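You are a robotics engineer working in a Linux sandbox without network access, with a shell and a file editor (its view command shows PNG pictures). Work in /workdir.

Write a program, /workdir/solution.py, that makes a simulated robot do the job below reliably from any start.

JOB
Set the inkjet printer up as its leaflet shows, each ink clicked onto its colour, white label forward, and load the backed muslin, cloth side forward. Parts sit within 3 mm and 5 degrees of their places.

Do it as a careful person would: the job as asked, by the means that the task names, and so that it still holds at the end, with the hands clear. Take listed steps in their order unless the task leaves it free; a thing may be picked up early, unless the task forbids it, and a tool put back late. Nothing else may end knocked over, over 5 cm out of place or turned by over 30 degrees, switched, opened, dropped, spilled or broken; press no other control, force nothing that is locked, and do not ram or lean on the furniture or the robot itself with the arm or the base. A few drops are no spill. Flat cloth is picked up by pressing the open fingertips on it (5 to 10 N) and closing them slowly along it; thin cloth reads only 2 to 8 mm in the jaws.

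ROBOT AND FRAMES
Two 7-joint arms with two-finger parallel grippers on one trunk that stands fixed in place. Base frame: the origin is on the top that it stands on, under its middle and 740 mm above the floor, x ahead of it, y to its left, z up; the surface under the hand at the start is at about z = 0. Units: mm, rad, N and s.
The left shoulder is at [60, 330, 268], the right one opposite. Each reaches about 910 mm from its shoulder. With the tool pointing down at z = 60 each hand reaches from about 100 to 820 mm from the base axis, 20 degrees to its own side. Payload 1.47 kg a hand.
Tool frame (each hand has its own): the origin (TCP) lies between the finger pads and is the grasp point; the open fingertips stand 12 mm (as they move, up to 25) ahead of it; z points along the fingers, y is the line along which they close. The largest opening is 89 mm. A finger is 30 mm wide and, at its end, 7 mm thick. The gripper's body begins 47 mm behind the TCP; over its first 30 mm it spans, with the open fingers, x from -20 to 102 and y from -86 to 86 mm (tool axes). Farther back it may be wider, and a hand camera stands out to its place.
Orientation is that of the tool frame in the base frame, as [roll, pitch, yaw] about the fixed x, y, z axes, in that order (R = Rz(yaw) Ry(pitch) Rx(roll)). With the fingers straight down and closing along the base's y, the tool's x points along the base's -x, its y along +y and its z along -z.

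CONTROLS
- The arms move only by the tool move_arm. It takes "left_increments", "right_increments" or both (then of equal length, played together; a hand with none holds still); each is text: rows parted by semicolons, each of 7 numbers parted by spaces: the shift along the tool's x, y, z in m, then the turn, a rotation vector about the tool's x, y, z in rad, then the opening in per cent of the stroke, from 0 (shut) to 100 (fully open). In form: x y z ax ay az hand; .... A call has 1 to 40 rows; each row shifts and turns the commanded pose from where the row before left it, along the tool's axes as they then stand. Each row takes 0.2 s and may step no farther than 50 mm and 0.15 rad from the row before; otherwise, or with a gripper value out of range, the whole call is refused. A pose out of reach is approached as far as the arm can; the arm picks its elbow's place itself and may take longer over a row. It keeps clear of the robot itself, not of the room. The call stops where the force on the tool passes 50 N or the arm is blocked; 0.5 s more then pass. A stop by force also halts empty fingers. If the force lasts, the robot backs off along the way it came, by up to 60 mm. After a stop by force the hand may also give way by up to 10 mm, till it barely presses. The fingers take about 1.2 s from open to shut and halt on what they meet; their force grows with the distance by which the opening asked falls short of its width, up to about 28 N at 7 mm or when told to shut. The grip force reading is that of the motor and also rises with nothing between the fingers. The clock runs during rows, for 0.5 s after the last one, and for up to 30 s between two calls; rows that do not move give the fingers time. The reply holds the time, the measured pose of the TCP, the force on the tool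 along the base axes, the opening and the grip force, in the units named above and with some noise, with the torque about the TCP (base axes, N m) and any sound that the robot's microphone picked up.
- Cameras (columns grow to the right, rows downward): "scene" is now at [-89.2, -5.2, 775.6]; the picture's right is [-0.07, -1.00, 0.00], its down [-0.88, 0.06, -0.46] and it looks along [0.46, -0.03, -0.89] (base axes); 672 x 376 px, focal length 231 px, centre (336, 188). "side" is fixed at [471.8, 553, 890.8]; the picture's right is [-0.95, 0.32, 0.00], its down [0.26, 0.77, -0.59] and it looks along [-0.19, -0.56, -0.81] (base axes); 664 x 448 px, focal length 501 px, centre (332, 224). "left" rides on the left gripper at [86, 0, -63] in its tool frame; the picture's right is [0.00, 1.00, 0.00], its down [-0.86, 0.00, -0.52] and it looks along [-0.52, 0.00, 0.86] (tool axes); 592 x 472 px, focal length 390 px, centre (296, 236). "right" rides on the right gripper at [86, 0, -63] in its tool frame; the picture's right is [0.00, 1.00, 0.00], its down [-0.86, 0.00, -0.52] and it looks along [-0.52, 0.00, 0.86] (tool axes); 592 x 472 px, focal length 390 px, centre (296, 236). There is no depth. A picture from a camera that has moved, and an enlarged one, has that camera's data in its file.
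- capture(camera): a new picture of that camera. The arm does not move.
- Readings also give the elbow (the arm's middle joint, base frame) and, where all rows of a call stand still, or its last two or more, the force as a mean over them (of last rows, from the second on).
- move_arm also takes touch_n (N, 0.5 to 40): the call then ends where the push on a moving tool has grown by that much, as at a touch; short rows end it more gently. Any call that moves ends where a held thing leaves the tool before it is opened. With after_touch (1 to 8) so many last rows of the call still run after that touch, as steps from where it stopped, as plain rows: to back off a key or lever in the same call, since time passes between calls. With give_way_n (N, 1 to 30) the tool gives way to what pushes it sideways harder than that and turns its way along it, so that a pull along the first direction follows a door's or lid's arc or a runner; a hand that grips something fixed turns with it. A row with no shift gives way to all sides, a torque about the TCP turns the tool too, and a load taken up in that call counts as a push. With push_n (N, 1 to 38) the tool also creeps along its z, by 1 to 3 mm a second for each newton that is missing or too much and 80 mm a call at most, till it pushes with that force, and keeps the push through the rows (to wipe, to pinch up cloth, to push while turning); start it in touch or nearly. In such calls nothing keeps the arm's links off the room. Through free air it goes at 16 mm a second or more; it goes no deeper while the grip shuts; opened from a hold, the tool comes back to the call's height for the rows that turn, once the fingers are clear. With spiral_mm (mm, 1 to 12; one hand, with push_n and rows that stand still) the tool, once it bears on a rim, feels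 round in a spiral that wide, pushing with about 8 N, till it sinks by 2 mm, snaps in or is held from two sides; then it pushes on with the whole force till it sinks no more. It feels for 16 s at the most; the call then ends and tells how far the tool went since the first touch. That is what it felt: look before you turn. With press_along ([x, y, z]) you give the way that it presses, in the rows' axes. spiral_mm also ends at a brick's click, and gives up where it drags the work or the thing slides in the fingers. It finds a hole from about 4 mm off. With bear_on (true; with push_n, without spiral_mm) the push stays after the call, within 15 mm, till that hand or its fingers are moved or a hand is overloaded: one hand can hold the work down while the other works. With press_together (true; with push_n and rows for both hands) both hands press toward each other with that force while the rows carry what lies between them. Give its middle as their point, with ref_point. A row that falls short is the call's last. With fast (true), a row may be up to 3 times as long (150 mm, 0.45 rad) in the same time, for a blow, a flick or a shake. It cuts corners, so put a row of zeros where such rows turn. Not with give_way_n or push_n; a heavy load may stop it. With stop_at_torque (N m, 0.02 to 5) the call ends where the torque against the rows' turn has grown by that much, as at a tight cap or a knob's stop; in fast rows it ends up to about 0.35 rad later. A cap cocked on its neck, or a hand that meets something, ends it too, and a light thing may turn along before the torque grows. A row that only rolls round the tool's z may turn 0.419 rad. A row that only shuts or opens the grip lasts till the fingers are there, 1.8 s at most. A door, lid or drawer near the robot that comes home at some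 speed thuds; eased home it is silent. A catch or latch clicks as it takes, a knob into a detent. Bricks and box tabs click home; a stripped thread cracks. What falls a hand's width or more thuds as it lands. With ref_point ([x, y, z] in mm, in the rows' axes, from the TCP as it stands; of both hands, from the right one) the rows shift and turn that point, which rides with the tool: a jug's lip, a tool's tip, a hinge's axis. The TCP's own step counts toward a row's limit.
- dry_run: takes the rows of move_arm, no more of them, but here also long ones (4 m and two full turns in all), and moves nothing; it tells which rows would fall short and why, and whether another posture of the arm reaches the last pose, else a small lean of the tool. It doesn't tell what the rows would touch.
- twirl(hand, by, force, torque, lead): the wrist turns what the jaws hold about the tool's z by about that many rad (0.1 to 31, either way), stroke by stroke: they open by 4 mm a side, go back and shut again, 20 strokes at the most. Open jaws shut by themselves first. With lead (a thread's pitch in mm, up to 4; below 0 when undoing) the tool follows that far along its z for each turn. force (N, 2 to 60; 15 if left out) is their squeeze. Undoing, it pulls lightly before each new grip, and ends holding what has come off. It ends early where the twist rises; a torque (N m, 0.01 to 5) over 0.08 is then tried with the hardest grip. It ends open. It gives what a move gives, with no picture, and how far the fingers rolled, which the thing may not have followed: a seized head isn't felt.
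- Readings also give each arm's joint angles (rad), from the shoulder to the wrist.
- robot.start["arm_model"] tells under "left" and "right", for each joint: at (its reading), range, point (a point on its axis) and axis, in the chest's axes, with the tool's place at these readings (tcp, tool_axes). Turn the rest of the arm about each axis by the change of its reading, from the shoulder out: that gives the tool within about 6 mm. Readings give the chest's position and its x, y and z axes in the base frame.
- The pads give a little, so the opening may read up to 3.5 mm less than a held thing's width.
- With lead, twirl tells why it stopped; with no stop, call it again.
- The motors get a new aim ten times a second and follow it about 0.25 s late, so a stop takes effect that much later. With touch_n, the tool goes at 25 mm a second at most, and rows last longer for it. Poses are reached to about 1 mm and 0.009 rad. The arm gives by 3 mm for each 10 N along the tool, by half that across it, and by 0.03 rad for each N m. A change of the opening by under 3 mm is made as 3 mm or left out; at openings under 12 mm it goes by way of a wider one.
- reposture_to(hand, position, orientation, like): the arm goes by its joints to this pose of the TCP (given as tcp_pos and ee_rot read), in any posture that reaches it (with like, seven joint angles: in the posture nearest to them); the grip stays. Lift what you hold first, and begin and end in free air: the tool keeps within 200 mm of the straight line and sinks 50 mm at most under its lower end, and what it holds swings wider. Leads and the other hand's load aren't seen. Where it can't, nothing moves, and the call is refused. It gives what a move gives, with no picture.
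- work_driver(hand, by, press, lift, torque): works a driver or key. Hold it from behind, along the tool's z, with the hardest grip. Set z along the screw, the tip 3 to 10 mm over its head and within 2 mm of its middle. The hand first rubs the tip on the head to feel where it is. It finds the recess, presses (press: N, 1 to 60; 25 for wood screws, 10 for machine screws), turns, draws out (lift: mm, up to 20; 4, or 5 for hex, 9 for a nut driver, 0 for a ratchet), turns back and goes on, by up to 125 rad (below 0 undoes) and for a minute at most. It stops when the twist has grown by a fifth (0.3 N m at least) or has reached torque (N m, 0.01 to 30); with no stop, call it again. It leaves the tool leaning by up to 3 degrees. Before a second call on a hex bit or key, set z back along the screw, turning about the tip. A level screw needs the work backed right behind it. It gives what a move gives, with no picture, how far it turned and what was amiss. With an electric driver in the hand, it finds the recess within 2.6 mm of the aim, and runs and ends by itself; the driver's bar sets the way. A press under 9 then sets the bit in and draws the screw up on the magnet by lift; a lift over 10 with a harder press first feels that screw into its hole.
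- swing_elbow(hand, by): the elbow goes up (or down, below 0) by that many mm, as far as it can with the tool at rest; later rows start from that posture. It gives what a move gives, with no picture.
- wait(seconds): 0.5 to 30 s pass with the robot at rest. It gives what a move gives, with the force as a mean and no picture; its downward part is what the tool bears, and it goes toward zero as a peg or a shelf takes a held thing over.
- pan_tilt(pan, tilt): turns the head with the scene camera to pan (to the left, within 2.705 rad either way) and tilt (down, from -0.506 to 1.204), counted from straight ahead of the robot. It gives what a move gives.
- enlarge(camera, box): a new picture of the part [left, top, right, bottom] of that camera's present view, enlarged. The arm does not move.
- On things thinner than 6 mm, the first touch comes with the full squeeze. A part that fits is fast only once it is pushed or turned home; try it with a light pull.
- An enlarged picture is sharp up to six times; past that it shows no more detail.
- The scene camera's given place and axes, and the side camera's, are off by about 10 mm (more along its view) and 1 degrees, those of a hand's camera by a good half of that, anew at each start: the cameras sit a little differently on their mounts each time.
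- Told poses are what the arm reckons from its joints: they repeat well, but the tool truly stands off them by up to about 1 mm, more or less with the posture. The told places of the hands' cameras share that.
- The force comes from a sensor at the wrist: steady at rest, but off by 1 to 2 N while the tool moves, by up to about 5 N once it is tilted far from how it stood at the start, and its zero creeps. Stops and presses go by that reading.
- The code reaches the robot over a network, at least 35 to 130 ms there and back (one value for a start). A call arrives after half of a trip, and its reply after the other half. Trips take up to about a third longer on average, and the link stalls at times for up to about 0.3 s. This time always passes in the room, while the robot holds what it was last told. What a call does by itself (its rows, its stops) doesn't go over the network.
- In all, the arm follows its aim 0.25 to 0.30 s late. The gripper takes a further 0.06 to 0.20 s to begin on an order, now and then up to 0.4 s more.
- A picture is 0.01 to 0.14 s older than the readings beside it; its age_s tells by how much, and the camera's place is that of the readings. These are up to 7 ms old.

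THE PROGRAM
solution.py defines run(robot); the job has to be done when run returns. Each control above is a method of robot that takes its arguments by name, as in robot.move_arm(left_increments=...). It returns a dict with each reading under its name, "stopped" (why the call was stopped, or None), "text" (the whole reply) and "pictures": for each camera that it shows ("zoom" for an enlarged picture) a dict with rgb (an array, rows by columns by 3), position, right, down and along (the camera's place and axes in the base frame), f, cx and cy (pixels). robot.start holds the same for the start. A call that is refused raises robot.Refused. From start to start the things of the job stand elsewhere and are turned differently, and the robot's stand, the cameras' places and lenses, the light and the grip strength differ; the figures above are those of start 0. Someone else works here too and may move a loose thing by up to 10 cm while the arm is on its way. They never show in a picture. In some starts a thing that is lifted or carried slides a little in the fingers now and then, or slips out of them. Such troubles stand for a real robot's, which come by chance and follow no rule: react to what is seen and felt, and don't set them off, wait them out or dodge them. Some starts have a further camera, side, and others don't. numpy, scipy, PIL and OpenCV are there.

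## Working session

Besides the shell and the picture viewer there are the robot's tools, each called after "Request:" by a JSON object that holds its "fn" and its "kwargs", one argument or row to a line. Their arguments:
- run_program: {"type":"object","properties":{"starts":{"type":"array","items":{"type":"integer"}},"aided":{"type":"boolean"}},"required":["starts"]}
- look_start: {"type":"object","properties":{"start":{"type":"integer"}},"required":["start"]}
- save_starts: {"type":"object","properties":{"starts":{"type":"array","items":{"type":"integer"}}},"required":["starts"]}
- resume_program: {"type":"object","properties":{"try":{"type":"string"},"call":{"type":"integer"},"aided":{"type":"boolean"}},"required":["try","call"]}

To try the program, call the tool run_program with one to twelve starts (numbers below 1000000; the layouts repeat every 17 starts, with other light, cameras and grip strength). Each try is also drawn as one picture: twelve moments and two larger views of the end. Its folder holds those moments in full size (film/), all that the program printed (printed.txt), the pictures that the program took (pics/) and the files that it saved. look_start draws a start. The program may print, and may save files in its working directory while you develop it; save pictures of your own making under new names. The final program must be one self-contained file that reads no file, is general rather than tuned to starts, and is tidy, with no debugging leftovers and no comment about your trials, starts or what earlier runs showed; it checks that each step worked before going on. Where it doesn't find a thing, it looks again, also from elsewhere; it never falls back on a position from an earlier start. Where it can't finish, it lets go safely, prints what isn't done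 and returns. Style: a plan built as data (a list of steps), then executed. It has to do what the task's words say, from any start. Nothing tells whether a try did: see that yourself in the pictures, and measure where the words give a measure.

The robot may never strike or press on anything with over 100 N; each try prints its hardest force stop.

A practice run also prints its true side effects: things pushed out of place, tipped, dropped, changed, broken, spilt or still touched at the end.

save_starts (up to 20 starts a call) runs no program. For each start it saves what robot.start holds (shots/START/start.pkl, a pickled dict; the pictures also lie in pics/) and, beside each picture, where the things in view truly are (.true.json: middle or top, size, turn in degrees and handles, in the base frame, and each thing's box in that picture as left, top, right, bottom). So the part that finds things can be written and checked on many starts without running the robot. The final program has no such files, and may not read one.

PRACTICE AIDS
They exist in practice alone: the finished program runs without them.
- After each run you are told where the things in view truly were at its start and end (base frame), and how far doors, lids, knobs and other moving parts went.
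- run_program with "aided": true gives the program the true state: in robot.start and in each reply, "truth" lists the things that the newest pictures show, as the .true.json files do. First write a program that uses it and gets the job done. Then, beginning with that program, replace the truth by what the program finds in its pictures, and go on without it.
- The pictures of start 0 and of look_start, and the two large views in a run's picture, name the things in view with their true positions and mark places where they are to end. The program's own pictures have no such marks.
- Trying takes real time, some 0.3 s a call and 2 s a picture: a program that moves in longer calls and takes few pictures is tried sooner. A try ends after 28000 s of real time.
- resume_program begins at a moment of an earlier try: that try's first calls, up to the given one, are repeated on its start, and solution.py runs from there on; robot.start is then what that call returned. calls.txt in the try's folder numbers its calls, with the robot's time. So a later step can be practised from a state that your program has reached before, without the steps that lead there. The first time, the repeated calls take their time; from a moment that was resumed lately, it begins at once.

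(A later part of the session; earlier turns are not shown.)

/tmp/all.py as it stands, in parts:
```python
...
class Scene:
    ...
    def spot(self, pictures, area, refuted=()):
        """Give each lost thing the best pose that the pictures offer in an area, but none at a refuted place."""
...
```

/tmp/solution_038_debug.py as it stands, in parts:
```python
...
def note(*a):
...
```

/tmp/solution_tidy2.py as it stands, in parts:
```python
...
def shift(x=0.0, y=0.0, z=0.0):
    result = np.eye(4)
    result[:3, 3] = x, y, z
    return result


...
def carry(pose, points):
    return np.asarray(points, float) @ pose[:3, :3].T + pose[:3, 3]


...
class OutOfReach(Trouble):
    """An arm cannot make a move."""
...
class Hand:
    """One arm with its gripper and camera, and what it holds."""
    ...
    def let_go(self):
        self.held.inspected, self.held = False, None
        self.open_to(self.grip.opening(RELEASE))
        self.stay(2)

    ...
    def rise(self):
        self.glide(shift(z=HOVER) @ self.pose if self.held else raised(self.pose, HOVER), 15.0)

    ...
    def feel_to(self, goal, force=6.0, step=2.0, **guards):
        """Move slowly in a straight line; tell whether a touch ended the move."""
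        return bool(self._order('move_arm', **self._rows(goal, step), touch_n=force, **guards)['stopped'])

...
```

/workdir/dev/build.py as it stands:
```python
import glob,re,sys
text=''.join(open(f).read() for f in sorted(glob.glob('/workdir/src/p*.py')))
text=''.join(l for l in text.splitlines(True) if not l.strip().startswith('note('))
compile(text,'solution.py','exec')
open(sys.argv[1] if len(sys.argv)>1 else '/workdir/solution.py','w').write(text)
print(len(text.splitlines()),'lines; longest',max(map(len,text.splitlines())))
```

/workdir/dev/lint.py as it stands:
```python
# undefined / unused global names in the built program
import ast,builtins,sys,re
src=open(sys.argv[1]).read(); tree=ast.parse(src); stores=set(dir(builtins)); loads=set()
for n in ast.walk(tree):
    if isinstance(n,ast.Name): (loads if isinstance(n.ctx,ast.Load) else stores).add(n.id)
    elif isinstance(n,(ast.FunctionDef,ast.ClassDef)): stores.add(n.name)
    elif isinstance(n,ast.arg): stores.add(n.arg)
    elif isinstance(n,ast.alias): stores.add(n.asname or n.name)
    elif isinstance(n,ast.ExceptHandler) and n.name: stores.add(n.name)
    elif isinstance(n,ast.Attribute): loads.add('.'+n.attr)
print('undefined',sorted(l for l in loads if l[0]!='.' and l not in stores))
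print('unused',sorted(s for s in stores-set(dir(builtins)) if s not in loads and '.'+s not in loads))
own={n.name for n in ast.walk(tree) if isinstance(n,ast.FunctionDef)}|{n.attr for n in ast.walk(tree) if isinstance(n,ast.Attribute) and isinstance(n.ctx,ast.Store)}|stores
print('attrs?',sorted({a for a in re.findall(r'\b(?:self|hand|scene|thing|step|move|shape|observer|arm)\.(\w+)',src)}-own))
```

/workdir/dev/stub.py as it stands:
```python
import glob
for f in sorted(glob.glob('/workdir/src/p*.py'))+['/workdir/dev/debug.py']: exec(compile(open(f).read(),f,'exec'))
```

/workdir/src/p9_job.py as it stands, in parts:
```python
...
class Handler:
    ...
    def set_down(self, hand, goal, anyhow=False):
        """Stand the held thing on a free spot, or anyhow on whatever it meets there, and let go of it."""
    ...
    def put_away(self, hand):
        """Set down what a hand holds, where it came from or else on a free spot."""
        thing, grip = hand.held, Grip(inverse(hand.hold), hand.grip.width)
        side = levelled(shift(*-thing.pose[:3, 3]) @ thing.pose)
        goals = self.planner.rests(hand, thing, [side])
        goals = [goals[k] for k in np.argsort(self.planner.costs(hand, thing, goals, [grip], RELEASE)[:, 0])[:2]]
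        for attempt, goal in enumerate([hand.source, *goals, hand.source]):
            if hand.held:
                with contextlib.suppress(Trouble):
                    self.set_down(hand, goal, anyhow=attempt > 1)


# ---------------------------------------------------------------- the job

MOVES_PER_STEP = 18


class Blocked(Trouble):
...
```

Request:
{"fn": "run_program", "kwargs": {
  "starts": [92,93,94,95,96,97,98,99,100,101,102,103]
}}

```text
start 92: the program ran to its end; ended at 1895 s after 1236 calls; force stops 1, the hardest at 50 N; side effects: none; picture: runs/042_start92/film.png
truly, at the start (base frame, mm): inkjet printer middle [311.0, 148.0, 48.0], turned -174.0 degrees; feed roller middle [460.0, -130.0, 22.0], turned -90.0 degrees; waste ink pad middle [202.0, -295.0, 22.0], turned -94.0 degrees; print head middle [390.0, -90.0, 17.0], turned -90.0 degrees; printer cover middle [285.0, 453.0, 16.0], turned -82.0 degrees; sheet support middle [446.0, 475.0, 59.0], turned -82.0 degrees; backed muslin sheet middle [399.0, 469.0, 80.0], turned -82.0 degrees; black ink cartridge middle [338.0, -67.0, 13.0], turned -9.0 degrees; grey ink cartridge middle [77.0, -183.0, 7.0], turned -35.0 degrees; blue ink cartridge middle [323.0, -130.0, 26.0], turned -90.0 degrees; pink ink cartridge middle [293.0, -170.0, 13.0], turned 30.0 degrees; yellow ink cartridge middle [365.0, -222.0, 13.0], turned 0.0 degrees; red ink cartridge middle [88.0, -54.0, 7.0], turned 130.0 degrees; printer leaflet middle [609.0, -150.0, 133.0], turned -91.0 degrees; ink tank board middle [355.0, -130.0, 15.0], turned -90.0 degrees; green t-shirt middle [326.0, -412.0, 32.0], its own corners (two of the hem, then the upper outer ends) [[330.0, -491.0, 1.0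], [322.0, -419.0, 1.0], [424.0, -363.0, 1.0], [249.0, -467.0, 1.0]], the middle of its top edge [348.0, -328.0, 5.0], 20% lying open
truly, at the end (base frame, mm): inkjet printer middle [311.0, 148.0, 48.0], turned -174.0 degrees; feed roller middle [314.0, 126.0, 66.0], turned -174.0 degrees; waste ink pad middle [236.0, 177.0, 56.0], turned 5.0 degrees; print head middle [342.0, 187.0, 48.0], turned -174.0 degrees; printer cover middle [309.0, 165.0, 100.0], turned -175.0 degrees; sheet support middle [319.0, 65.0, 121.0], turned -174.0 degrees; backed muslin sheet middle [318.0, 82.0, 124.0], turned -174.0 degrees; black ink cartridge middle [387.0, 191.0, 62.0], turned -174.0 degrees; grey ink cartridge middle [369.0, 189.0, 62.0], turned -174.0 degrees; blue ink cartridge middle [351.0, 188.0, 62.0], turned -175.0 degrees; pink ink cartridge middle [333.0, 186.0, 62.0], turned -175.0 degrees; yellow ink cartridge middle [315.0, 184.0, 62.0], turned -175.0 degrees; red ink cartridge middle [297.0, 182.0, 62.0], turned -174.0 degrees; green t-shirt middle [326.0, -412.0, 32.0], its own corners (two of the hem, then the upper outer ends) [[330.0, -491.0, 1.0], [322.0, -419.0, 1.0], [424.0, -363.0, 1.0], [249.0, -467.0, 1.0]], the middle of its top edge [348.0, -328.0, 5.0], 20% lying open; printer cover board middle [342.0, 461.0, 17.0], turned -82.0 degrees
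All steps are done.

start 93: the program ran to its end; ended at 1686 s after 1097 calls; force stops 0; side effects: printer cover is still touched; picture: runs/042_start93/film.png
truly, at the start (base frame, mm): inkjet printer middle [269.0, 112.0, 48.0], turned -89.0 degrees; feed roller middle [390.0, -180.0, 22.0], turned -90.0 degrees; waste ink pad middle [298.0, -263.0, 28.0], turned -169.0 degrees; print head middle [320.0, -140.0, 17.0], turned -90.0 degrees; printer cover middle [227.0, 420.0, 16.0], turned -90.0 degrees; sheet support middle [390.0, 420.0, 59.0], turned -90.0 degrees; backed muslin sheet middle [342.0, 420.0, 80.0], turned -90.0 degrees; black ink cartridge middle [253.0, -110.0, 26.0], turned -90.0 degrees; grey ink cartridge middle [237.0, -267.0, 13.0], turned 76.0 degrees; blue ink cartridge middle [253.0, -180.0, 26.0], turned -90.0 degrees; pink ink cartridge middle [179.0, -270.0, 13.0], turned -140.0 degrees; yellow ink cartridge middle [18.0, -213.0, 7.0], turned 34.0 degrees; red ink cartridge middle [178.0, -113.0, 13.0], turned 134.0 degrees; printer leaflet middle [548.0, -186.0, 133.0], turned -87.0 degrees; ink tank board middle [285.0, -180.0, 15.0], turned -90.0 degrees; printer cover board middle [285.0, 420.0, 17.0], turned -90.0 degrees
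truly, at the end (base frame, mm): inkjet printer middle [269.0, 112.0, 48.0], turned -89.0 degrees; feed roller middle [291.0, 112.0, 66.0], turned -89.0 degrees; waste ink pad middle [234.0, 40.0, 56.0], turned -89.0 degrees; print head middle [233.0, 147.0, 48.0], turned -89.0 degrees; printer cover middle [227.0, 420.0, 85.0], turned -90.0 degrees; sheet support middle [390.0, 420.0, 59.0], turned -90.0 degrees; backed muslin sheet middle [342.0, 420.0, 80.0], turned -90.0 degrees; black ink cartridge middle [232.0, 192.0, 62.0], turned -89.0 degrees; grey ink cartridge middle [233.0, 174.0, 62.0], turned -89.0 degrees; blue ink cartridge middle [233.0, 156.0, 62.0], turned -89.0 degrees; pink ink cartridge middle [233.0, 138.0, 62.0], turned -89.0 degrees; yellow ink cartridge middle [233.0, 120.0, 62.0], turned -89.0 degrees; red ink cartridge middle [234.0, 102.0, 62.0], turned -89.0 degrees; printer cover board middle [285.0, 420.0, 17.0], turned -90.0 degrees
waste pad: the fingers missed the waste pad
cover: the right hand has no clear way
Stopped: the right hand has no clear way
Not done: cover, sheet support, muslin sheet

start 94: the program ran to its end; ended at 2177 s after 1442 calls; force stops 0; side effects: none; picture: runs/042_start94/film.png
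truly, at the start (base frame, mm): inkjet printer middle [322.0, 155.0, 48.0], turned 11.0 degrees; feed roller middle [440.0, -130.0, 22.0], turned -90.0 degrees; waste ink pad middle [370.0, -200.0, 28.0], turned -90.0 degrees; print head middle [384.0, -100.0, 17.0], turned 88.0 degrees; printer cover middle [285.0, 441.0, 16.0], turned -93.0 degrees; sheet support middle [448.0, 432.0, 59.0], turned -93.0 degrees; backed muslin sheet middle [400.0, 435.0, 80.0], turned -93.0 degrees; black ink cartridge middle [303.0, -60.0, 26.0], turned -90.0 degrees; grey ink cartridge middle [263.0, -299.0, 7.0], turned -84.0 degrees; blue ink cartridge middle [306.0, -101.0, 13.0], turned 41.0 degrees; pink ink cartridge middle [81.0, -220.0, 7.0], turned 59.0 degrees; yellow ink cartridge middle [238.0, -210.0, 13.0], turned 41.0 degrees; red ink cartridge middle [239.0, -107.0, 13.0], turned 71.0 degrees; ink tank board middle [335.0, -130.0, 15.0], turned -90.0 degrees; printer leaflet middle [603.0, -161.0, 133.0], turned -89.0 degrees; printer cover board middle [343.0, 438.0, 17.0], turned -93.0 degrees
truly, at the end (base frame, mm): inkjet printer middle [322.0, 155.0, 48.0], turned 11.0 degrees; feed roller middle [318.0, 177.0, 66.0], turned 11.0 degrees; waste ink pad middle [399.0, 134.0, 56.0], turned 11.0 degrees; print head middle [294.0, 113.0, 48.0], turned 11.0 degrees; printer cover middle [325.0, 138.0, 100.0], turned 12.0 degrees; sheet support middle [305.0, 237.0, 121.0], turned -169.0 degrees; backed muslin sheet middle [309.0, 219.0, 124.0], turned 11.0 degrees; black ink cartridge middle [250.0, 104.0, 62.0], turned 11.0 degrees; grey ink cartridge middle [268.0, 107.0, 62.0], turned 11.0 degrees; blue ink cartridge middle [285.0, 111.0, 62.0], turned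 11.0 degrees; pink ink cartridge middle [303.0, 114.0, 62.0], turned 12.0 degrees; yellow ink cartridge middle [321.0, 118.0, 62.0], turned 11.0 degrees; red ink cartridge middle [338.0, 121.0, 62.0], turned 11.0 degrees; green t-shirt middle [326.0, -412.0, 32.0], its own corners (two of the hem, then the upper outer ends) [[331.0, -491.0, 1.0], [322.0, -419.0, 1.0], [424.0, -362.0, 1.0], [249.0, -467.0, 1.0]], the middle of its top edge [348.0, -328.0, 5.0], 20% lying open; printer cover board middle [344.0, 438.0, 17.0], turned -93.0 degrees
print head: the print head slipped out of the fingers
black ink: the ink cartridge slipped out of the fingers
All steps are done.

start 95: the program ran to its end; ended at 2034 s after 1344 calls; force stops 0; side effects: none; picture: runs/042_start95/film.png
truly, at the start (base frame, mm): inkjet printer middle [267.0, 31.0, 48.0], turned 165.0 degrees; feed roller middle [392.0, -270.0, 22.0], turned -89.0 degrees; waste ink pad middle [325.0, -342.0, 28.0], turned -88.0 degrees; print head middle [322.0, -232.0, 17.0], turned -88.0 degrees; printer cover middle [227.0, 320.0, 16.0], turned -90.0 degrees; sheet support middle [390.0, 320.0, 59.0], turned -90.0 degrees; backed muslin sheet middle [342.0, 320.0, 80.0], turned -90.0 degrees; black ink cartridge middle [254.0, -203.0, 26.0], turned -88.0 degrees; grey ink cartridge middle [44.0, -194.0, 7.0], turned -3.0 degrees; blue ink cartridge middle [256.0, -273.0, 26.0], turned -88.0 degrees; pink ink cartridge middle [265.0, -345.0, 13.0], turned 44.0 degrees; yellow ink cartridge middle [195.0, -242.0, 13.0], turned 46.0 degrees; red ink cartridge middle [199.0, -364.0, 13.0], turned -13.0 degrees; printer leaflet middle [554.0, -311.0, 133.0], turned -90.0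 degrees; ink tank board middle [288.0, -273.0, 15.0], turned -88.0 degrees; green t-shirt middle [276.0, -562.0, 32.0], its own corners (two of the hem, then the upper outer ends) [[280.0, -641.0, 1.0], [272.0, -569.0, 1.0], [374.0, -513.0, 1.0], [199.0, -617.0, 1.0]], the middle of its top edge [298.0, -478.0, 5.0], 20% lying open
truly, at the end (base frame, mm): inkjet printer middle [267.0, 31.0, 48.0], turned 165.0 degrees; feed roller middle [262.0, 10.0, 66.0], turned 166.0 degrees; waste ink pad middle [207.0, 84.0, 56.0], turned -15.0 degrees; print head middle [310.0, 58.0, 48.0], turned 166.0 degrees; printer cover middle [272.0, 47.0, 100.0], turned 165.0 degrees; sheet support middle [247.0, -50.0, 121.0], turned -15.0 degrees; backed muslin sheet middle [251.0, -33.0, 124.0], turned 165.0 degrees; black ink cartridge middle [354.0, 46.0, 62.0], turned 166.0 degrees; grey ink cartridge middle [336.0, 51.0, 62.0], turned 166.0 degrees; blue ink cartridge middle [319.0, 55.0, 62.0], turned 165.0 degrees; pink ink cartridge middle [302.0, 60.0, 62.0], turned 166.0 degrees; yellow ink cartridge middle [284.0, 64.0, 62.0], turned 166.0 degrees; red ink cartridge middle [267.0, 69.0, 62.0], turned 165.0 degrees; green t-shirt middle [276.0, -562.0, 32.0], its own corners (two of the hem, then the upper outer ends) [[280.0, -641.0, 1.0], [272.0, -569.0, 1.0], [374.0, -513.0, 1.0], [199.0, -617.0, 1.0]], the middle of its top edge [298.0, -478.0, 5.0], 20% lying open; printer cover board middle [285.0, 320.0, 17.0], turned -90.0 degrees
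red ink: the left hand fell short: out of reach
red ink: the fingers missed the ink cartridge
All steps are done.

start 96: the program ran to its end; ended at 2516 s after 1691 calls; force stops 0; side effects: none; picture: runs/042_start96/film.png
truly, at the start (base frame, mm): inkjet printer middle [225.0, 28.0, 48.0], turned -93.0 degrees; feed roller middle [390.0, -280.0, 22.0], turned -90.0 degrees; waste ink pad middle [255.0, -432.0, 22.0], turned 173.0 degrees; print head middle [320.0, -240.0, 17.0], turned -90.0 degrees; printer cover middle [227.0, 320.0, 16.0], turned -90.0 degrees; sheet support middle [390.0, 320.0, 59.0], turned -90.0 degrees; backed muslin sheet middle [342.0, 320.0, 80.0], turned -90.0 degrees; black ink cartridge middle [216.0, -203.0, 13.0], turned -51.0 degrees; grey ink cartridge middle [239.0, -346.0, 13.0], turned 121.0 degrees; blue ink cartridge middle [238.0, -257.0, 13.0], turned 84.0 degrees; yellow ink cartridge middle [196.0, -461.0, 7.0], turned 96.0 degrees; red ink cartridge middle [194.0, -333.0, 13.0], turned 10.0 degrees; printer leaflet middle [559.0, -251.0, 133.0], turned -92.0 degrees; ink tank board middle [285.0, -280.0, 15.0], turned -90.0 degrees; printer cover board middle [285.0, 320.0, 17.0], turned -90.0 degrees; green t-shirt middle [276.0, -562.0, 32.0], its own corners (two of the hem, then the upper outer ends) [[281.0, -641.0, 1.0], [272.0, -569.0, 1.0], [374.0, -513.0, 1.0], [199.0, -617.0, 1.0]], the middle of its top edge [298.0, -478.0, 5.0], 20% lying open
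truly, at the end (base frame, mm): inkjet printer middle [225.0, 28.0, 48.0], turned -93.0 degrees; feed roller middle [247.0, 26.0, 66.0], turned -93.0 degrees; waste ink pad middle [185.0, -42.0, 56.0], turned -93.0 degrees; print head middle [191.0, 65.0, 48.0], turned -93.0 degrees; printer cover middle [208.0, 29.0, 100.0], turned -93.0 degrees; sheet support middle [309.0, 23.0, 121.0], turned -93.0 degrees; backed muslin sheet middle [291.0, 24.0, 124.0], turned -93.0 degrees; black ink cartridge middle [194.0, 110.0, 62.0], turned -93.0 degrees; grey ink cartridge middle [193.0, 92.0, 62.0], turned -93.0 degrees; blue ink cartridge middle [192.0, 74.0, 62.0], turned -93.0 degrees; yellow ink cartridge middle [190.0, 38.0, 62.0], turned -93.0 degrees; red ink cartridge middle [189.0, 20.0, 62.0], turned -93.0 degrees; green t-shirt middle [276.0, -562.0, 32.0], its own corners (two of the hem, then the upper outer ends) [[281.0, -641.0, 1.0], [272.0, -569.0, 1.0], [374.0, -513.0, 1.0], [199.0, -617.0, 1.0]], the middle of its top edge [298.0, -478.0, 5.0], 20% lying open; printer cover board middle [285.0, 320.0, 17.0], turned -90.0 degrees
print head: the fingers met something on their way to the print head
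yellow ink: the ink cartridge slipped out of the fingers
All steps are done.

start 97: the program ran to its end; ended at 1643 s after 1120 calls; force stops 0; side effects: none; picture: runs/042_start97/film.png
truly, at the start (base frame, mm): inkjet printer middle [292.0, -23.0, 48.0], turned -93.0 degrees; feed roller middle [440.0, -330.0, 22.0], turned -90.0 degrees; waste ink pad middle [238.0, -329.0, 28.0], turned -29.0 degrees; print head middle [370.0, -290.0, 17.0], turned -90.0 degrees; printer cover middle [277.0, 270.0, 16.0], turned -90.0 degrees; sheet support middle [440.0, 270.0, 59.0], turned -90.0 degrees; backed muslin sheet middle [392.0, 270.0, 80.0], turned -90.0 degrees; black ink cartridge middle [303.0, -260.0, 26.0], turned -90.0 degrees; grey ink cartridge middle [144.0, -244.0, 7.0], turned -178.0 degrees; blue ink cartridge middle [303.0, -330.0, 26.0], turned -90.0 degrees; pink ink cartridge middle [79.0, -435.0, 7.0], turned 11.0 degrees; yellow ink cartridge middle [287.0, -406.0, 13.0], turned 65.0 degrees; red ink cartridge middle [239.0, -252.0, 13.0], turned 37.0 degrees; ink tank board middle [335.0, -330.0, 15.0], turned -90.0 degrees; printer leaflet middle [613.0, -366.0, 133.0], turned -89.0 degrees; printer cover board middle [335.0, 270.0, 17.0], turned -90.0 degrees
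truly, at the end (base frame, mm): inkjet printer middle [292.0, -23.0, 48.0], turned -93.0 degrees; feed roller middle [314.0, -25.0, 66.0], turned -93.0 degrees; waste ink pad middle [253.0, -94.0, 56.0], turned 87.0 degrees; print head middle [257.0, 13.0, 48.0], turned -93.0 degrees; printer cover middle [275.0, -22.0, 100.0], turned -93.0 degrees; sheet support middle [376.0, -26.0, 121.0], turned -93.0 degrees; backed muslin sheet middle [358.0, -26.0, 124.0], turned -93.0 degrees; black ink cartridge middle [259.0, 58.0, 62.0], turned -93.0 degrees; grey ink cartridge middle [258.0, 40.0, 62.0], turned -93.0 degrees; blue ink cartridge middle [258.0, 22.0, 62.0], turned -93.0 degrees; pink ink cartridge middle [257.0, 4.0, 62.0], turned -93.0 degrees; yellow ink cartridge middle [256.0, -14.0, 62.0], turned -93.0 degrees; red ink cartridge middle [255.0, -32.0, 62.0], turned -92.0 degrees; green t-shirt middle [326.0, -612.0, 32.0], its own corners (two of the hem, then the upper outer ends) [[331.0, -691.0, 1.0], [322.0, -619.0, 1.0], [424.0, -562.0, 1.0], [249.0, -667.0, 1.0]], the middle of its top edge [348.0, -528.0, 5.0], 20% lying open; ink tank board middle [335.0, -330.0, 15.0], turned -90.0 degrees
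All steps are done.

start 98: the program ran to its end; ended at 1924 s after 1307 calls; force stops 0; side effects: none; picture: runs/042_start98/film.png
truly, at the start (base frame, mm): inkjet printer middle [285.0, -74.0, 48.0], turned -86.0 degrees; feed roller middle [440.0, -380.0, 22.0], turned -90.0 degrees; waste ink pad middle [315.0, -443.0, 28.0], turned -62.0 degrees; print head middle [370.0, -340.0, 17.0], turned -90.0 degrees; printer cover middle [277.0, 220.0, 16.0], turned -90.0 degrees; sheet support middle [440.0, 220.0, 59.0], turned -90.0 degrees; backed muslin sheet middle [392.0, 220.0, 80.0], turned -90.0 degrees; black ink cartridge middle [275.0, -311.0, 13.0], turned 59.0 degrees; grey ink cartridge middle [224.0, -416.0, 13.0], turned 9.0 degrees; blue ink cartridge middle [309.0, -368.0, 13.0], turned 61.0 degrees; pink ink cartridge middle [124.0, -547.0, 7.0], turned -67.0 degrees; yellow ink cartridge middle [90.0, -472.0, 7.0], turned 60.0 degrees; red ink cartridge middle [275.0, -556.0, 7.0], turned -168.0 degrees; green t-shirt middle [326.0, -662.0, 32.0], its own corners (two of the hem, then the upper outer ends) [[330.0, -741.0, 1.0], [322.0, -669.0, 1.0], [424.0, -613.0, 1.0], [249.0, -717.0, 1.0]], the middle of its top edge [348.0, -578.0, 5.0], 20% lying open; printer cover board middle [335.0, 220.0, 17.0], turned -90.0 degrees; printer leaflet middle [592.0, -349.0, 133.0], turned -90.0 degrees
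truly, at the end (base frame, mm): inkjet printer middle [285.0, -74.0, 48.0], turned -86.0 degrees; feed roller middle [307.0, -72.0, 66.0], turned -86.0 degrees; waste ink pad middle [254.0, -149.0, 56.0], turned -86.0 degrees; print head middle [246.0, -42.0, 48.0], turned -86.0 degrees; printer cover middle [268.0, -76.0, 100.0], turned 94.0 degrees; sheet support middle [368.0, -68.0, 121.0], turned 94.0 degrees; backed muslin sheet middle [350.0, -70.0, 124.0], turned -85.0 degrees; black ink cartridge middle [242.0, 2.0, 62.0], turned -86.0 degrees; grey ink cartridge middle [244.0, -15.0, 62.0], turned -86.0 degrees; blue ink cartridge middle [245.0, -33.0, 62.0], turned -86.0 degrees; red ink cartridge middle [249.0, -87.0, 62.0], turned -85.0 degrees; green t-shirt middle [326.0, -662.0, 32.0], its own corners (two of the hem, then the upper outer ends) [[330.0, -741.0, 1.0], [322.0, -669.0, 1.0], [424.0, -613.0, 1.0], [249.0, -717.0, 1.0]], the middle of its top edge [348.0, -578.0, 5.0], 20% lying open; ink tank board middle [334.0, -380.0, 15.0], turned -90.0 degrees
All steps are done.

start 99: the program ran to its end; ended at 1717 s after 1113 calls; force stops 0; side effects: none; picture: runs/042_start99/film.png
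truly, at the start (base frame, mm): inkjet printer middle [269.0, -14.0, 48.0], turned 159.0 degrees; feed roller middle [443.0, -324.0, 22.0], turned -91.0 degrees; waste ink pad middle [372.0, -393.0, 28.0], turned -91.0 degrees; print head middle [374.0, -283.0, 17.0], turned -91.0 degrees; printer cover middle [277.0, 270.0, 16.0], turned -90.0 degrees; sheet support middle [440.0, 270.0, 59.0], turned -90.0 degrees; backed muslin sheet middle [392.0, 270.0, 80.0], turned -90.0 degrees; black ink cartridge middle [308.0, -251.0, 26.0], turned -91.0 degrees; grey ink cartridge middle [155.0, -411.0, 7.0], turned -176.0 degrees; blue ink cartridge middle [307.0, -289.0, 13.0], turned 79.0 degrees; pink ink cartridge middle [234.0, -345.0, 13.0], turned 63.0 degrees; yellow ink cartridge middle [242.0, -267.0, 13.0], turned 98.0 degrees; red ink cartridge middle [263.0, -521.0, 7.0], turned 107.0 degrees; ink tank board middle [338.0, -322.0, 15.0], turned -91.0 degrees; printer leaflet middle [620.0, -349.0, 133.0], turned -90.0 degrees; printer cover board middle [335.0, 270.0, 17.0], turned -90.0 degrees
truly, at the end (base frame, mm): inkjet printer middle [269.0, -14.0, 48.0], turned 159.0 degrees; feed roller middle [261.0, -35.0, 66.0], turned 159.0 degrees; waste ink pad middle [215.0, 46.0, 56.0], turned 159.0 degrees; print head middle [315.0, 7.0, 48.0], turned 159.0 degrees; printer cover middle [276.0, 1.0, 100.0], turned 159.0 degrees; sheet support middle [239.0, -93.0, 121.0], turned -21.0 degrees; backed muslin sheet middle [245.0, -75.0, 124.0], turned 159.0 degrees; black ink cartridge middle [357.0, -9.0, 62.0], turned 159.0 degrees; grey ink cartridge middle [340.0, -3.0, 62.0], turned 159.0 degrees; blue ink cartridge middle [323.0, 4.0, 62.0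], turned 158.0 degrees; pink ink cartridge middle [306.0, 10.0, 62.0], turned 159.0 degrees; yellow ink cartridge middle [290.0, 17.0, 62.0], turned 159.0 degrees; red ink cartridge middle [273.0, 23.0, 62.0], turned 159.0 degrees; green t-shirt middle [326.0, -612.0, 32.0], its own corners (two of the hem, then the upper outer ends) [[331.0, -691.0, 1.0], [322.0, -619.0, 1.0], [424.0, -562.0, 1.0], [249.0, -667.0, 1.0]], the middle of its top edge [348.0, -528.0, 5.0], 20% lying open; ink tank board middle [337.0, -322.0, 15.0], turned -91.0 degrees
All steps are done.

start 100: the program ran to its end; ended at 2081 s after 1331 calls; force stops 0; side effects: none; picture: runs/042_start100/film.png
truly, at the start (base frame, mm): inkjet printer middle [291.0, -38.0, 48.0], turned -92.0 degrees; feed roller middle [390.0, -330.0, 22.0], turned -90.0 degrees; waste ink pad middle [320.0, -400.0, 28.0], turned -90.0 degrees; print head middle [320.0, -290.0, 17.0], turned -90.0 degrees; printer cover middle [227.0, 270.0, 16.0], turned -90.0 degrees; sheet support middle [390.0, 270.0, 59.0], turned -90.0 degrees; backed muslin sheet middle [342.0, 270.0, 80.0], turned -90.0 degrees; black ink cartridge middle [253.0, -260.0, 26.0], turned -90.0 degrees; grey ink cartridge middle [185.0, -260.0, 26.0], turned -90.0 degrees; blue ink cartridge middle [244.0, -352.0, 13.0], turned -47.0 degrees; pink ink cartridge middle [91.0, -445.0, 7.0], turned -144.0 degrees; yellow ink cartridge middle [226.0, -418.0, 13.0], turned 88.0 degrees; red ink cartridge middle [184.0, -501.0, 7.0], turned 91.0 degrees; green t-shirt middle [276.0, -612.0, 32.0], its own corners (two of the hem, then the upper outer ends) [[280.0, -691.0, 1.0], [272.0, -619.0, 1.0], [374.0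, -563.0, 1.0], [199.0, -667.0, 1.0]], the middle of its top edge [298.0, -528.0, 5.0], 20% lying open; printer leaflet middle [558.0, -313.0, 133.0], turned -87.0 degrees; ink tank board middle [285.0, -330.0, 15.0], turned -90.0 degrees
truly, at the end (base frame, mm): inkjet printer middle [291.0, -38.0, 48.0], turned -92.0 degrees; feed roller middle [314.0, -39.0, 66.0], turned -92.0 degrees; waste ink pad middle [253.0, -108.0, 56.0], turned 87.0 degrees; print head middle [257.0, -2.0, 48.0], turned -92.0 degrees; printer cover middle [275.0, -38.0, 100.0], turned -92.0 degrees; sheet support middle [375.0, -42.0, 121.0], turned -92.0 degrees; backed muslin sheet middle [357.0, -42.0, 124.0], turned -93.0 degrees; black ink cartridge middle [259.0, 43.0, 62.0], turned -93.0 degrees; grey ink cartridge middle [258.0, 25.0, 62.0], turned -92.0 degrees; blue ink cartridge middle [257.0, 7.0, 62.0], turned -92.0 degrees; pink ink cartridge middle [257.0, -11.0, 62.0], turned -93.0 degrees; yellow ink cartridge middle [256.0, -29.0, 62.0], turned -92.0 degrees; red ink cartridge middle [255.0, -47.0, 62.0], turned -92.0 degrees; green t-shirt middle [276.0, -612.0, 32.0], its own corners (two of the hem, then the upper outer ends) [[280.0, -691.0, 1.0], [272.0, -619.0, 1.0], [374.0, -563.0, 1.0], [199.0, -667.0, 1.0]], the middle of its top edge [298.0, -528.0, 5.0], 20% lying open; ink tank board middle [285.0, -330.0, 15.0], turned -90.0 degrees
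pink ink: the ink cartridge slipped out of the fingers
yellow ink: the ink cartridge slipped out of the fingers
cover: the right hand fell short: out of reach
cover: the right arm refused a move: it found no way there; nothing moved
All steps are done.

start 101: the program ran to its end; ended at 1804 s after 1168 calls; force stops 0; side effects: none; picture: runs/042_start101/film.png
truly, at the start (base frame, mm): inkjet printer middle [341.0, -30.0, 48.0], turned -84.0 degrees; feed roller middle [440.0, -330.0, 22.0], turned -90.0 degrees; waste ink pad middle [370.0, -400.0, 28.0], turned -90.0 degrees; print head middle [370.0, -290.0, 17.0], turned -90.0 degrees; printer cover middle [277.0, 270.0, 16.0], turned -90.0 degrees; sheet support middle [440.0, 270.0, 59.0], turned -90.0 degrees; backed muslin sheet middle [392.0, 270.0, 80.0], turned -90.0 degrees; black ink cartridge middle [292.0, -273.0, 13.0], turned 58.0 degrees; grey ink cartridge middle [139.0, -413.0, 7.0], turned 98.0 degrees; blue ink cartridge middle [303.0, -330.0, 26.0], turned -90.0 degrees; pink ink cartridge middle [155.0, -245.0, 20.0], turned 171.0 degrees; yellow ink cartridge middle [281.0, -487.0, 7.0], turned -1.0 degrees; red ink cartridge middle [225.0, -392.0, 13.0], turned -24.0 degrees; ink tank board middle [335.0, -330.0, 15.0], turned -90.0 degrees; printer leaflet middle [618.0, -331.0, 133.0], turned -91.0 degrees
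truly, at the end (base frame, mm): inkjet printer middle [341.0, -30.0, 48.0], turned -84.0 degrees; feed roller middle [363.0, -27.0, 66.0], turned -84.0 degrees; waste ink pad middle [313.0, -105.0, 56.0], turned 96.0 degrees; print head middle [301.0, 1.0, 48.0], turned -84.0 degrees; printer cover middle [325.0, -32.0, 100.0], turned -84.0 degrees; sheet support middle [425.0, -21.0, 121.0], turned -84.0 degrees; backed muslin sheet middle [406.0, -22.0, 124.0], turned -84.0 degrees; black ink cartridge middle [297.0, 46.0, 62.0], turned -84.0 degrees; grey ink cartridge middle [298.0, 28.0, 62.0], turned -84.0 degrees; blue ink cartridge middle [300.0, 10.0, 62.0], turned -84.0 degrees; pink ink cartridge middle [302.0, -8.0, 62.0], turned -84.0 degrees; yellow ink cartridge middle [304.0, -26.0, 62.0], turned -84.0 degrees; red ink cartridge middle [306.0, -44.0, 62.0], turned -84.0 degrees; green t-shirt middle [326.0, -612.0, 32.0], its own corners (two of the hem, then the upper outer ends) [[331.0, -691.0, 1.0], [322.0, -619.0, 1.0], [424.0, -562.0, 1.0], [249.0, -667.0, 1.0]], the middle of its top edge [348.0, -528.0, 5.0], 20% lying open; ink tank board middle [334.0, -330.0, 15.0], turned -90.0 degrees
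All steps are done.

start 102: the program ran to its end; ended at 1763 s after 1138 calls; force stops 0; side effects: none; picture: runs/042_start102/film.png
truly, at the start (base frame, mm): inkjet printer middle [305.0, -24.0, 48.0], turned 2.0 degrees; feed roller middle [436.0, -333.0, 22.0], turned -95.0 degrees; waste ink pad middle [154.0, -418.0, 22.0], turned -153.0 degrees; print head middle [371.0, -287.0, 17.0], turned -95.0 degrees; printer cover middle [282.0, 264.0, 16.0], turned -91.0 degrees; sheet support middle [445.0, 261.0, 59.0], turned -91.0 degrees; backed muslin sheet middle [397.0, 262.0, 80.0], turned -91.0 degrees; black ink cartridge middle [306.0, -252.0, 26.0], turned -95.0 degrees; grey ink cartridge middle [239.0, -246.0, 26.0], turned -95.0 degrees; blue ink cartridge middle [291.0, -282.0, 13.0], turned 62.0 degrees; pink ink cartridge middle [254.0, -473.0, 7.0], turned -66.0 degrees; yellow ink cartridge middle [294.0, -391.0, 26.0], turned -95.0 degrees; red ink cartridge middle [222.0, -373.0, 13.0], turned 95.0 degrees; ink tank board middle [332.0, -324.0, 15.0], turned -95.0 degrees; printer leaflet middle [605.0, -342.0, 133.0], turned -90.0 degrees; green t-shirt middle [326.0, -612.0, 32.0], its own corners (two of the hem, then the upper outer ends) [[331.0, -691.0, 1.0], [322.0, -619.0, 1.0], [424.0, -562.0, 1.0], [249.0, -667.0, 1.0]], the middle of its top edge [348.0, -528.0, 5.0], 20% lying open
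truly, at the end (base frame, mm): inkjet printer middle [305.0, -24.0, 48.0], turned 2.0 degrees; feed roller middle [304.0, -2.0, 66.0], turned 2.0 degrees; print head middle [272.0, -61.0, 48.0], turned 2.0 degrees; printer cover middle [306.0, -41.0, 100.0], turned -178.0 degrees; sheet support middle [302.0, 60.0, 121.0], turned -178.0 degrees; backed muslin sheet middle [303.0, 43.0, 124.0], turned 2.0 degrees; black ink cartridge middle [227.0, -63.0, 62.0], turned 2.0 degrees; grey ink cartridge middle [245.0, -62.0, 62.0], turned 1.0 degrees; pink ink cartridge middle [281.0, -61.0, 62.0], turned 2.0 degrees; red ink cartridge middle [317.0, -60.0, 62.0], turned 2.0 degrees; green t-shirt middle [326.0, -612.0, 32.0], its own corners (two of the hem, then the upper outer ends) [[331.0, -691.0, 1.0], [322.0, -619.0, 1.0], [424.0, -562.0, 1.0], [249.0, -667.0, 1.0]], the middle of its top edge [348.0, -528.0, 5.0], 20% lying open; ink tank board middle [330.0, -324.0, 15.0], turned -95.0 degrees
All steps are done.

start 103: the program ran to its end; ended at 2497 s after 1626 calls; force stops 0; side effects: none; picture: runs/042_start103/film.png
truly, at the start (base frame, mm): inkjet printer middle [280.0, 166.0, 48.0], turned -90.0 degrees; feed roller middle [444.0, -126.0, 22.0], turned -89.0 degrees; waste ink pad middle [247.0, -130.0, 28.0], turned -8.0 degrees; print head middle [374.0, -88.0, 17.0], turned -89.0 degrees; printer cover middle [277.0, 470.0, 16.0], turned -90.0 degrees; sheet support middle [440.0, 470.0, 59.0], turned -90.0 degrees; backed muslin sheet middle [392.0, 470.0, 80.0], turned -90.0 degrees; black ink cartridge middle [306.0, -59.0, 26.0], turned -89.0 degrees; grey ink cartridge middle [170.0, -52.0, 7.0], turned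 -56.0 degrees; blue ink cartridge middle [308.0, -129.0, 26.0], turned -89.0 degrees; pink ink cartridge middle [121.0, -213.0, 7.0], turned 129.0 degrees; yellow ink cartridge middle [351.0, -209.0, 13.0], turned 19.0 degrees; red ink cartridge middle [239.0, -198.0, 13.0], turned 87.0 degrees; ink tank board middle [340.0, -129.0, 15.0], turned -89.0 degrees; printer leaflet middle [615.0, -152.0, 133.0], turned -90.0 degrees
truly, at the end (base frame, mm): inkjet printer middle [280.0, 166.0, 48.0], turned -90.0 degrees; feed roller middle [301.0, 166.0, 66.0], turned -90.0 degrees; waste ink pad middle [244.0, 94.0, 56.0], turned 90.0 degrees; print head middle [243.0, 201.0, 48.0], turned -90.0 degrees; printer cover middle [263.0, 166.0, 100.0], turned 90.0 degrees; sheet support middle [363.0, 166.0, 121.0], turned 90.0 degrees; backed muslin sheet middle [346.0, 166.0, 124.0], turned -90.0 degrees; black ink cartridge middle [243.0, 246.0, 62.0], turned -90.0 degrees; grey ink cartridge middle [243.0, 228.0, 62.0], turned -90.0 degrees; blue ink cartridge middle [243.0, 210.0, 62.0], turned -90.0 degrees; pink ink cartridge middle [243.0, 192.0, 62.0], turned -90.0 degrees; yellow ink cartridge middle [243.0, 174.0, 62.0], turned -90.0 degrees; red ink cartridge middle [243.0, 156.0, 62.0], turned -90.0 degrees; green t-shirt middle [326.0, -412.0, 32.0], its own corners (two of the hem, then the upper outer ends) [[331.0, -491.0, 1.0], [322.0, -419.0, 1.0], [424.0, -362.0, 1.0], [249.0, -467.0, 1.0]], the middle of its top edge [348.0, -328.0, 5.0], 20% lying open; printer cover board middle [335.0, 470.0, 17.0], turned -90.0 degrees
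yellow ink: the spot was not free
yellow ink: the ink cartridge slipped out of the fingers
yellow ink: the right arm refused a move: it found no way there; nothing moved
red ink: the ink cartridge slipped out of the fingers
red ink: the spot was not free
red ink: the ink cartridge slipped out of the fingers
red ink: the ink cartridge slipped out of the fingers
red ink: the ink cartridge slipped out of the fingers
All steps are done.
```

```bash
cd /workdir && cmp solution.py /tmp/solution_tidy2.py && echo "solution is tidy2"; tail -n 22 runs/042_start93/calls.txt | tr '\n' ';'; ls runs/042_start93/pics/*.png | sed 's/.*\///' | sort -n | tail -6 | tr '\n' ' '
```

```text
solution is tidy2
1070 1652.3 s enlarge;1071 1655.7 s reposture_to;1072 1656.7 s wait;1073 1656.8 s dry_run;1074 1656.8 s dry_run;1075 1658.3 s move_arm;1076 1661.0 s reposture_to;1077 1663.7 s reposture_to;1078 1664.8 s wait;1079 1666.0 s move_arm;1080 1666.0 s capture;1081 1667.7 s move_arm;1082 1668.5 s move_arm;1083 1669.3 s move_arm;1084 1670.2 s move_arm;1085 1670.2 s dry_run;1086 1676.6 s move_arm;1087 1677.9 s move_arm;1088 1678.9 s move_arm;1089 1680.5 s move_arm;1090 1684.5 s reposture_to;1091 1685.6 s wait;1076_right.png 1089_right.png 1095_right.png 1132_zoom.png 1135_zoom.png 1145_right.png 
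```

View /workdir/runs/042_start93/film.png

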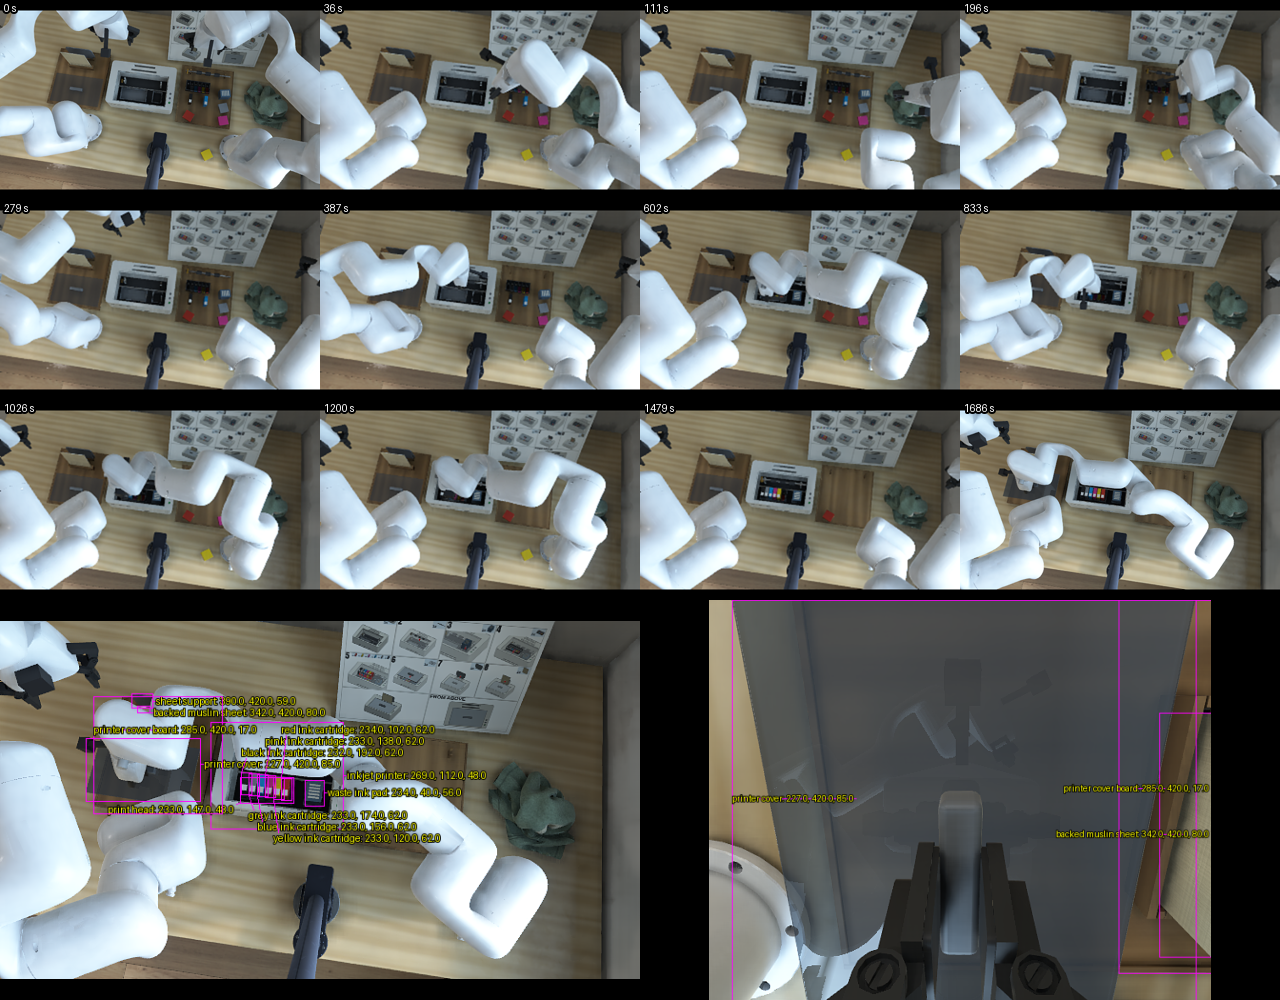

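```bash
cd /workdir && python3 - <<'E'
def sub(path,a,b):
    s=open(path).read(); assert s.count(a)==1,(path,a,s.count(a)); open(path,'w').write(s.replace(a,b))
p='src/p9_job.py'
sub(p,'''where it came from or else on a free spot."""''','''where it came from, else on a free spot, else on whatever is under it."""''')
sub(p,"""                    self.set_down(hand, goal, anyhow=attempt > 1)
""","""                    self.set_down(hand, goal, anyhow=attempt > 1)
        if hand.held:
            with contextlib.suppress(Trouble):
                height = carry(thing.pose, thing.shape.corners)[:, 2].min()
                hand.feel_to(shift(z=-height - 2) @ hand.pose)
                hand.let_go()
                hand.rise()
""")
E
python3 dev/build.py /tmp/solution_tidy3.py && python3 dev/lint.py /tmp/solution_tidy3.py; diff /tmp/solution_tidy2.py /tmp/solution_tidy3.py
cat > dev/exp_stuck.py <<'E'
_travel0,_let0,_order0=Hand.travel,Hand.let_go,Hand._order; _F=dict(stuck=_K=='22')
def _travel(s,goal,joints=None):
    if s.held and _F['stuck']: raise OutOfReach('forced: no clear way')
    _travel0(s,goal,joints)
def _let(s):
    note('X let go',s.name,s.held.pose); _F['stuck']=False; _let0(s)
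_T0=time.time()
def _order(s,c,**k):
    if _S['calls']>430: raise KeyboardInterrupt
    return _order0(s,c,**k)
Hand.travel,Hand.let_go,Hand._order=_travel,_let,_order
E
cp dev/stub.py solution.py; echo "exec(compile(open('/workdir/dev/exp_stuck.py').read(),'exp','exec'))" >> solution.py; echo "dict(cpu=420,troubles=5,only=[6],quiet=False)" > dev/opts.txt
```

```text
2365 lines; longest 120
undefined []
unused ['_', '__add__', '__init__', '__post_init__', 'run']
attrs? []
2191c2191
<         """Set down what a hand holds, where it came from or else on a free spot."""
---
>         """Set down what a hand holds, where it came from, else on a free spot, else on whatever is under it."""
2199a2200,2205
>         if hand.held:
>             with contextlib.suppress(Trouble):
>                 height = carry(thing.pose, thing.shape.corners)[:, 2].min()
>                 hand.feel_to(shift(z=-height - 2) @ hand.pose)
>                 hand.let_go()
>                 hand.rise()
```

Request:
{"fn": "run_program", "kwargs": {
  "starts": [93,22],
  "aided": true
}}

```text
start 93: the program ran to its end; ended at 487 s after 294 calls; force stops 0; side effects: none; picture: runs/043_start93/film.png
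truly, at the start (base frame, mm): inkjet printer middle [269.0, 112.0, 48.0], turned -89.0 degrees; feed roller middle [390.0, -180.0, 22.0], turned -90.0 degrees; waste ink pad middle [298.0, -263.0, 28.0], turned -169.0 degrees; print head middle [320.0, -140.0, 17.0], turned -90.0 degrees; printer cover middle [227.0, 420.0, 16.0], turned -90.0 degrees; sheet support middle [390.0, 420.0, 59.0], turned -90.0 degrees; backed muslin sheet middle [342.0, 420.0, 80.0], turned -90.0 degrees; black ink cartridge middle [253.0, -110.0, 26.0], turned -90.0 degrees; grey ink cartridge middle [237.0, -267.0, 13.0], turned 76.0 degrees; blue ink cartridge middle [253.0, -180.0, 26.0], turned -90.0 degrees; pink ink cartridge middle [179.0, -270.0, 13.0], turned -140.0 degrees; yellow ink cartridge middle [18.0, -213.0, 7.0], turned 34.0 degrees; red ink cartridge middle [178.0, -113.0, 13.0], turned 134.0 degrees; printer leaflet middle [548.0, -186.0, 133.0], turned -87.0 degrees; ink tank board middle [285.0, -180.0, 15.0], turned -90.0 degrees; printer cover board middle [285.0, 420.0, 17.0], turned -90.0 degrees
truly, at the end (base frame, mm): inkjet printer middle [269.0, 113.0, 48.0], turned -89.0 degrees; feed roller middle [390.0, -180.0, 22.0], turned -90.0 degrees; waste ink pad middle [298.0, -263.0, 28.0], turned -169.0 degrees; print head middle [320.0, -140.0, 17.0], turned -90.0 degrees; printer cover middle [251.0, 113.0, 100.0], turned 91.0 degrees; sheet support middle [390.0, 420.0, 59.0], turned -90.0 degrees; backed muslin sheet middle [342.0, 420.0, 80.0], turned -90.0 degrees; black ink cartridge middle [253.0, -110.0, 26.0], turned -90.0 degrees; grey ink cartridge middle [237.0, -267.0, 13.0], turned 76.0 degrees; blue ink cartridge middle [253.0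, -180.0, 26.0], turned -90.0 degrees; pink ink cartridge middle [179.0, -270.0, 13.0], turned -140.0 degrees; yellow ink cartridge middle [18.0, -213.0, 7.0], turned 34.0 degrees; red ink cartridge middle [178.0, -113.0, 13.0], turned 134.0 degrees; green t-shirt middle [276.0, -462.0, 32.0], its own corners (two of the hem, then the upper outer ends) [[281.0, -541.0, 1.0], [272.0, -469.0, 1.0], [374.0, -413.0, 1.0], [199.0, -517.0, 1.0]], the middle of its top edge [298.0, -378.0, 5.0], 20% lying open; printer cover board middle [285.0, 420.0, 17.0], turned -90.0 degrees
cover: the right arm cannot come down to the cover
Not done: feed roller, waste pad, print head, black ink, grey ink, blue ink, pink ink, yellow ink, red ink, sheet support, muslin sheet

start 22: the program ran to its end; ended at 464 s after 281 calls; force stops 0; side effects: none; picture: runs/043_start22/film.png
truly, at the start (base frame, mm): inkjet printer middle [307.0, 48.0, 48.0], turned -14.0 degrees; feed roller middle [440.0, -230.0, 22.0], turned -90.0 degrees; waste ink pad middle [232.0, -322.0, 28.0], turned -109.0 degrees; print head middle [370.0, -190.0, 17.0], turned -90.0 degrees; printer cover middle [276.0, 368.0, 16.0], turned -96.0 degrees; sheet support middle [438.0, 352.0, 59.0], turned -96.0 degrees; backed muslin sheet middle [391.0, 356.0, 80.0], turned -96.0 degrees; black ink cartridge middle [269.0, -176.0, 13.0], turned -58.0 degrees; grey ink cartridge middle [213.0, -237.0, 26.0], turned -9.0 degrees; blue ink cartridge middle [292.0, -260.0, 13.0], turned 88.0 degrees; pink ink cartridge middle [246.0, -256.0, 13.0], turned -10.0 degrees; yellow ink cartridge middle [328.0, -321.0, 13.0], turned 88.0 degrees; red ink cartridge middle [64.0, -224.0,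 7.0], turned -87.0 degrees; ink tank board middle [335.0, -230.0, 15.0], turned -90.0 degrees; printer cover board middle [333.0, 362.0, 17.0], turned -96.0 degrees; printer leaflet middle [609.0, -188.0, 133.0], turned -92.0 degrees
truly, at the end (base frame, mm): inkjet printer middle [307.0, 48.0, 48.0], turned -14.0 degrees; feed roller middle [440.0, -230.0, 22.0], turned -90.0 degrees; waste ink pad middle [232.0, -322.0, 28.0], turned -109.0 degrees; print head middle [370.0, -190.0, 17.0], turned -90.0 degrees; printer cover middle [303.0, 32.0, 100.0], turned 166.0 degrees; sheet support middle [438.0, 352.0, 59.0], turned -96.0 degrees; backed muslin sheet middle [391.0, 356.0, 80.0], turned -96.0 degrees; black ink cartridge middle [269.0, -176.0, 13.0], turned -58.0 degrees; grey ink cartridge middle [213.0, -237.0, 26.0], turned -9.0 degrees; blue ink cartridge middle [292.0, -260.0, 13.0], turned 88.0 degrees; pink ink cartridge middle [246.0, -256.0, 13.0], turned -10.0 degrees; yellow ink cartridge middle [328.0, -321.0, 13.0], turned 88.0 degrees; red ink cartridge middle [64.0, -224.0, 7.0], turned -87.0 degrees; green t-shirt middle [326.0, -512.0, 32.0], its own corners (two of the hem, then the upper outer ends) [[331.0, -591.0, 1.0], [322.0, -519.0, 1.0], [424.0, -462.0, 1.0], [249.0, -567.0, 1.0]], the middle of its top edge [348.0, -428.0, 5.0], 20% lying open; printer cover board middle [333.0, 362.0, 17.0], turned -96.0 degrees
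cover: forced: no clear way
Not done: feed roller, waste pad, print head, black ink, grey ink, blue ink, pink ink, yellow ink, red ink, sheet support, muslin sheet
```

```bash
cd /workdir && cp /tmp/solution_tidy2.py solution.py; for d in runs/043_start*; do echo $d; grep " X \|PRINT\|CRASH\| plan \|advance\|EVENT" $d/log.txt | cut -c1-150; done
```

```text
runs/043_start22
184 294s advance cover None 338.36 -85.50 81.09
188 298s plan seating right 0.24 (277.0,364.8,38.5|85/169) (309.0,31.0,124.2|166/168)  
203 321s PRINT cover: forced: no clear way
204 330s X let go right (274.6,369.4,15.1|-95/1)
227 366s advance cover None 339.36 -85.00 81.26
231 370s plan seating right 0.27 (277.5,365.5,38.9|84/168) (299.0,33.6,124.2|-14/168)  
266 440s X let go right (303.9,32.7,98.9|168/2)
279 459s advance cover None 0.87 1.25 0.32
281 464s PRINT Not done: feed roller, waste pad, print head, black ink, grey ink, blue ink, pink ink, yellow ink, red ink, sheet support, muslin sheet
runs/043_start93
205 350s advance cover None 307.80 -85.00 0.88
209 355s plan seating right 0.46 (226.4,414.0,38.9|90/168) (252.1,107.3,124.2|91/168) BARRED 
211 355s plan seating right 1.34 (226.4,410.7,39.9|-90/160) (251.9,121.0,125.2|91/160)  
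222 368s PRINT cover: the right arm cannot come down to the cover
241 401s advance cover None 307.99 -85.00 0.83
243 401s plan seating left 1.83 (226.3,427.9,39.9|-90/160) (252.2,103.9,125.2|91/160)  
278 470s X let go left (251.0,114.1,100.4|90/1)
288 483s advance cover None 0.96 0.67 0.20
290 487s PRINT Not done: feed roller, waste pad, print head, black ink, grey ink, blue ink, pink ink, yellow ink, red ink, sheet support, muslin sheet
```

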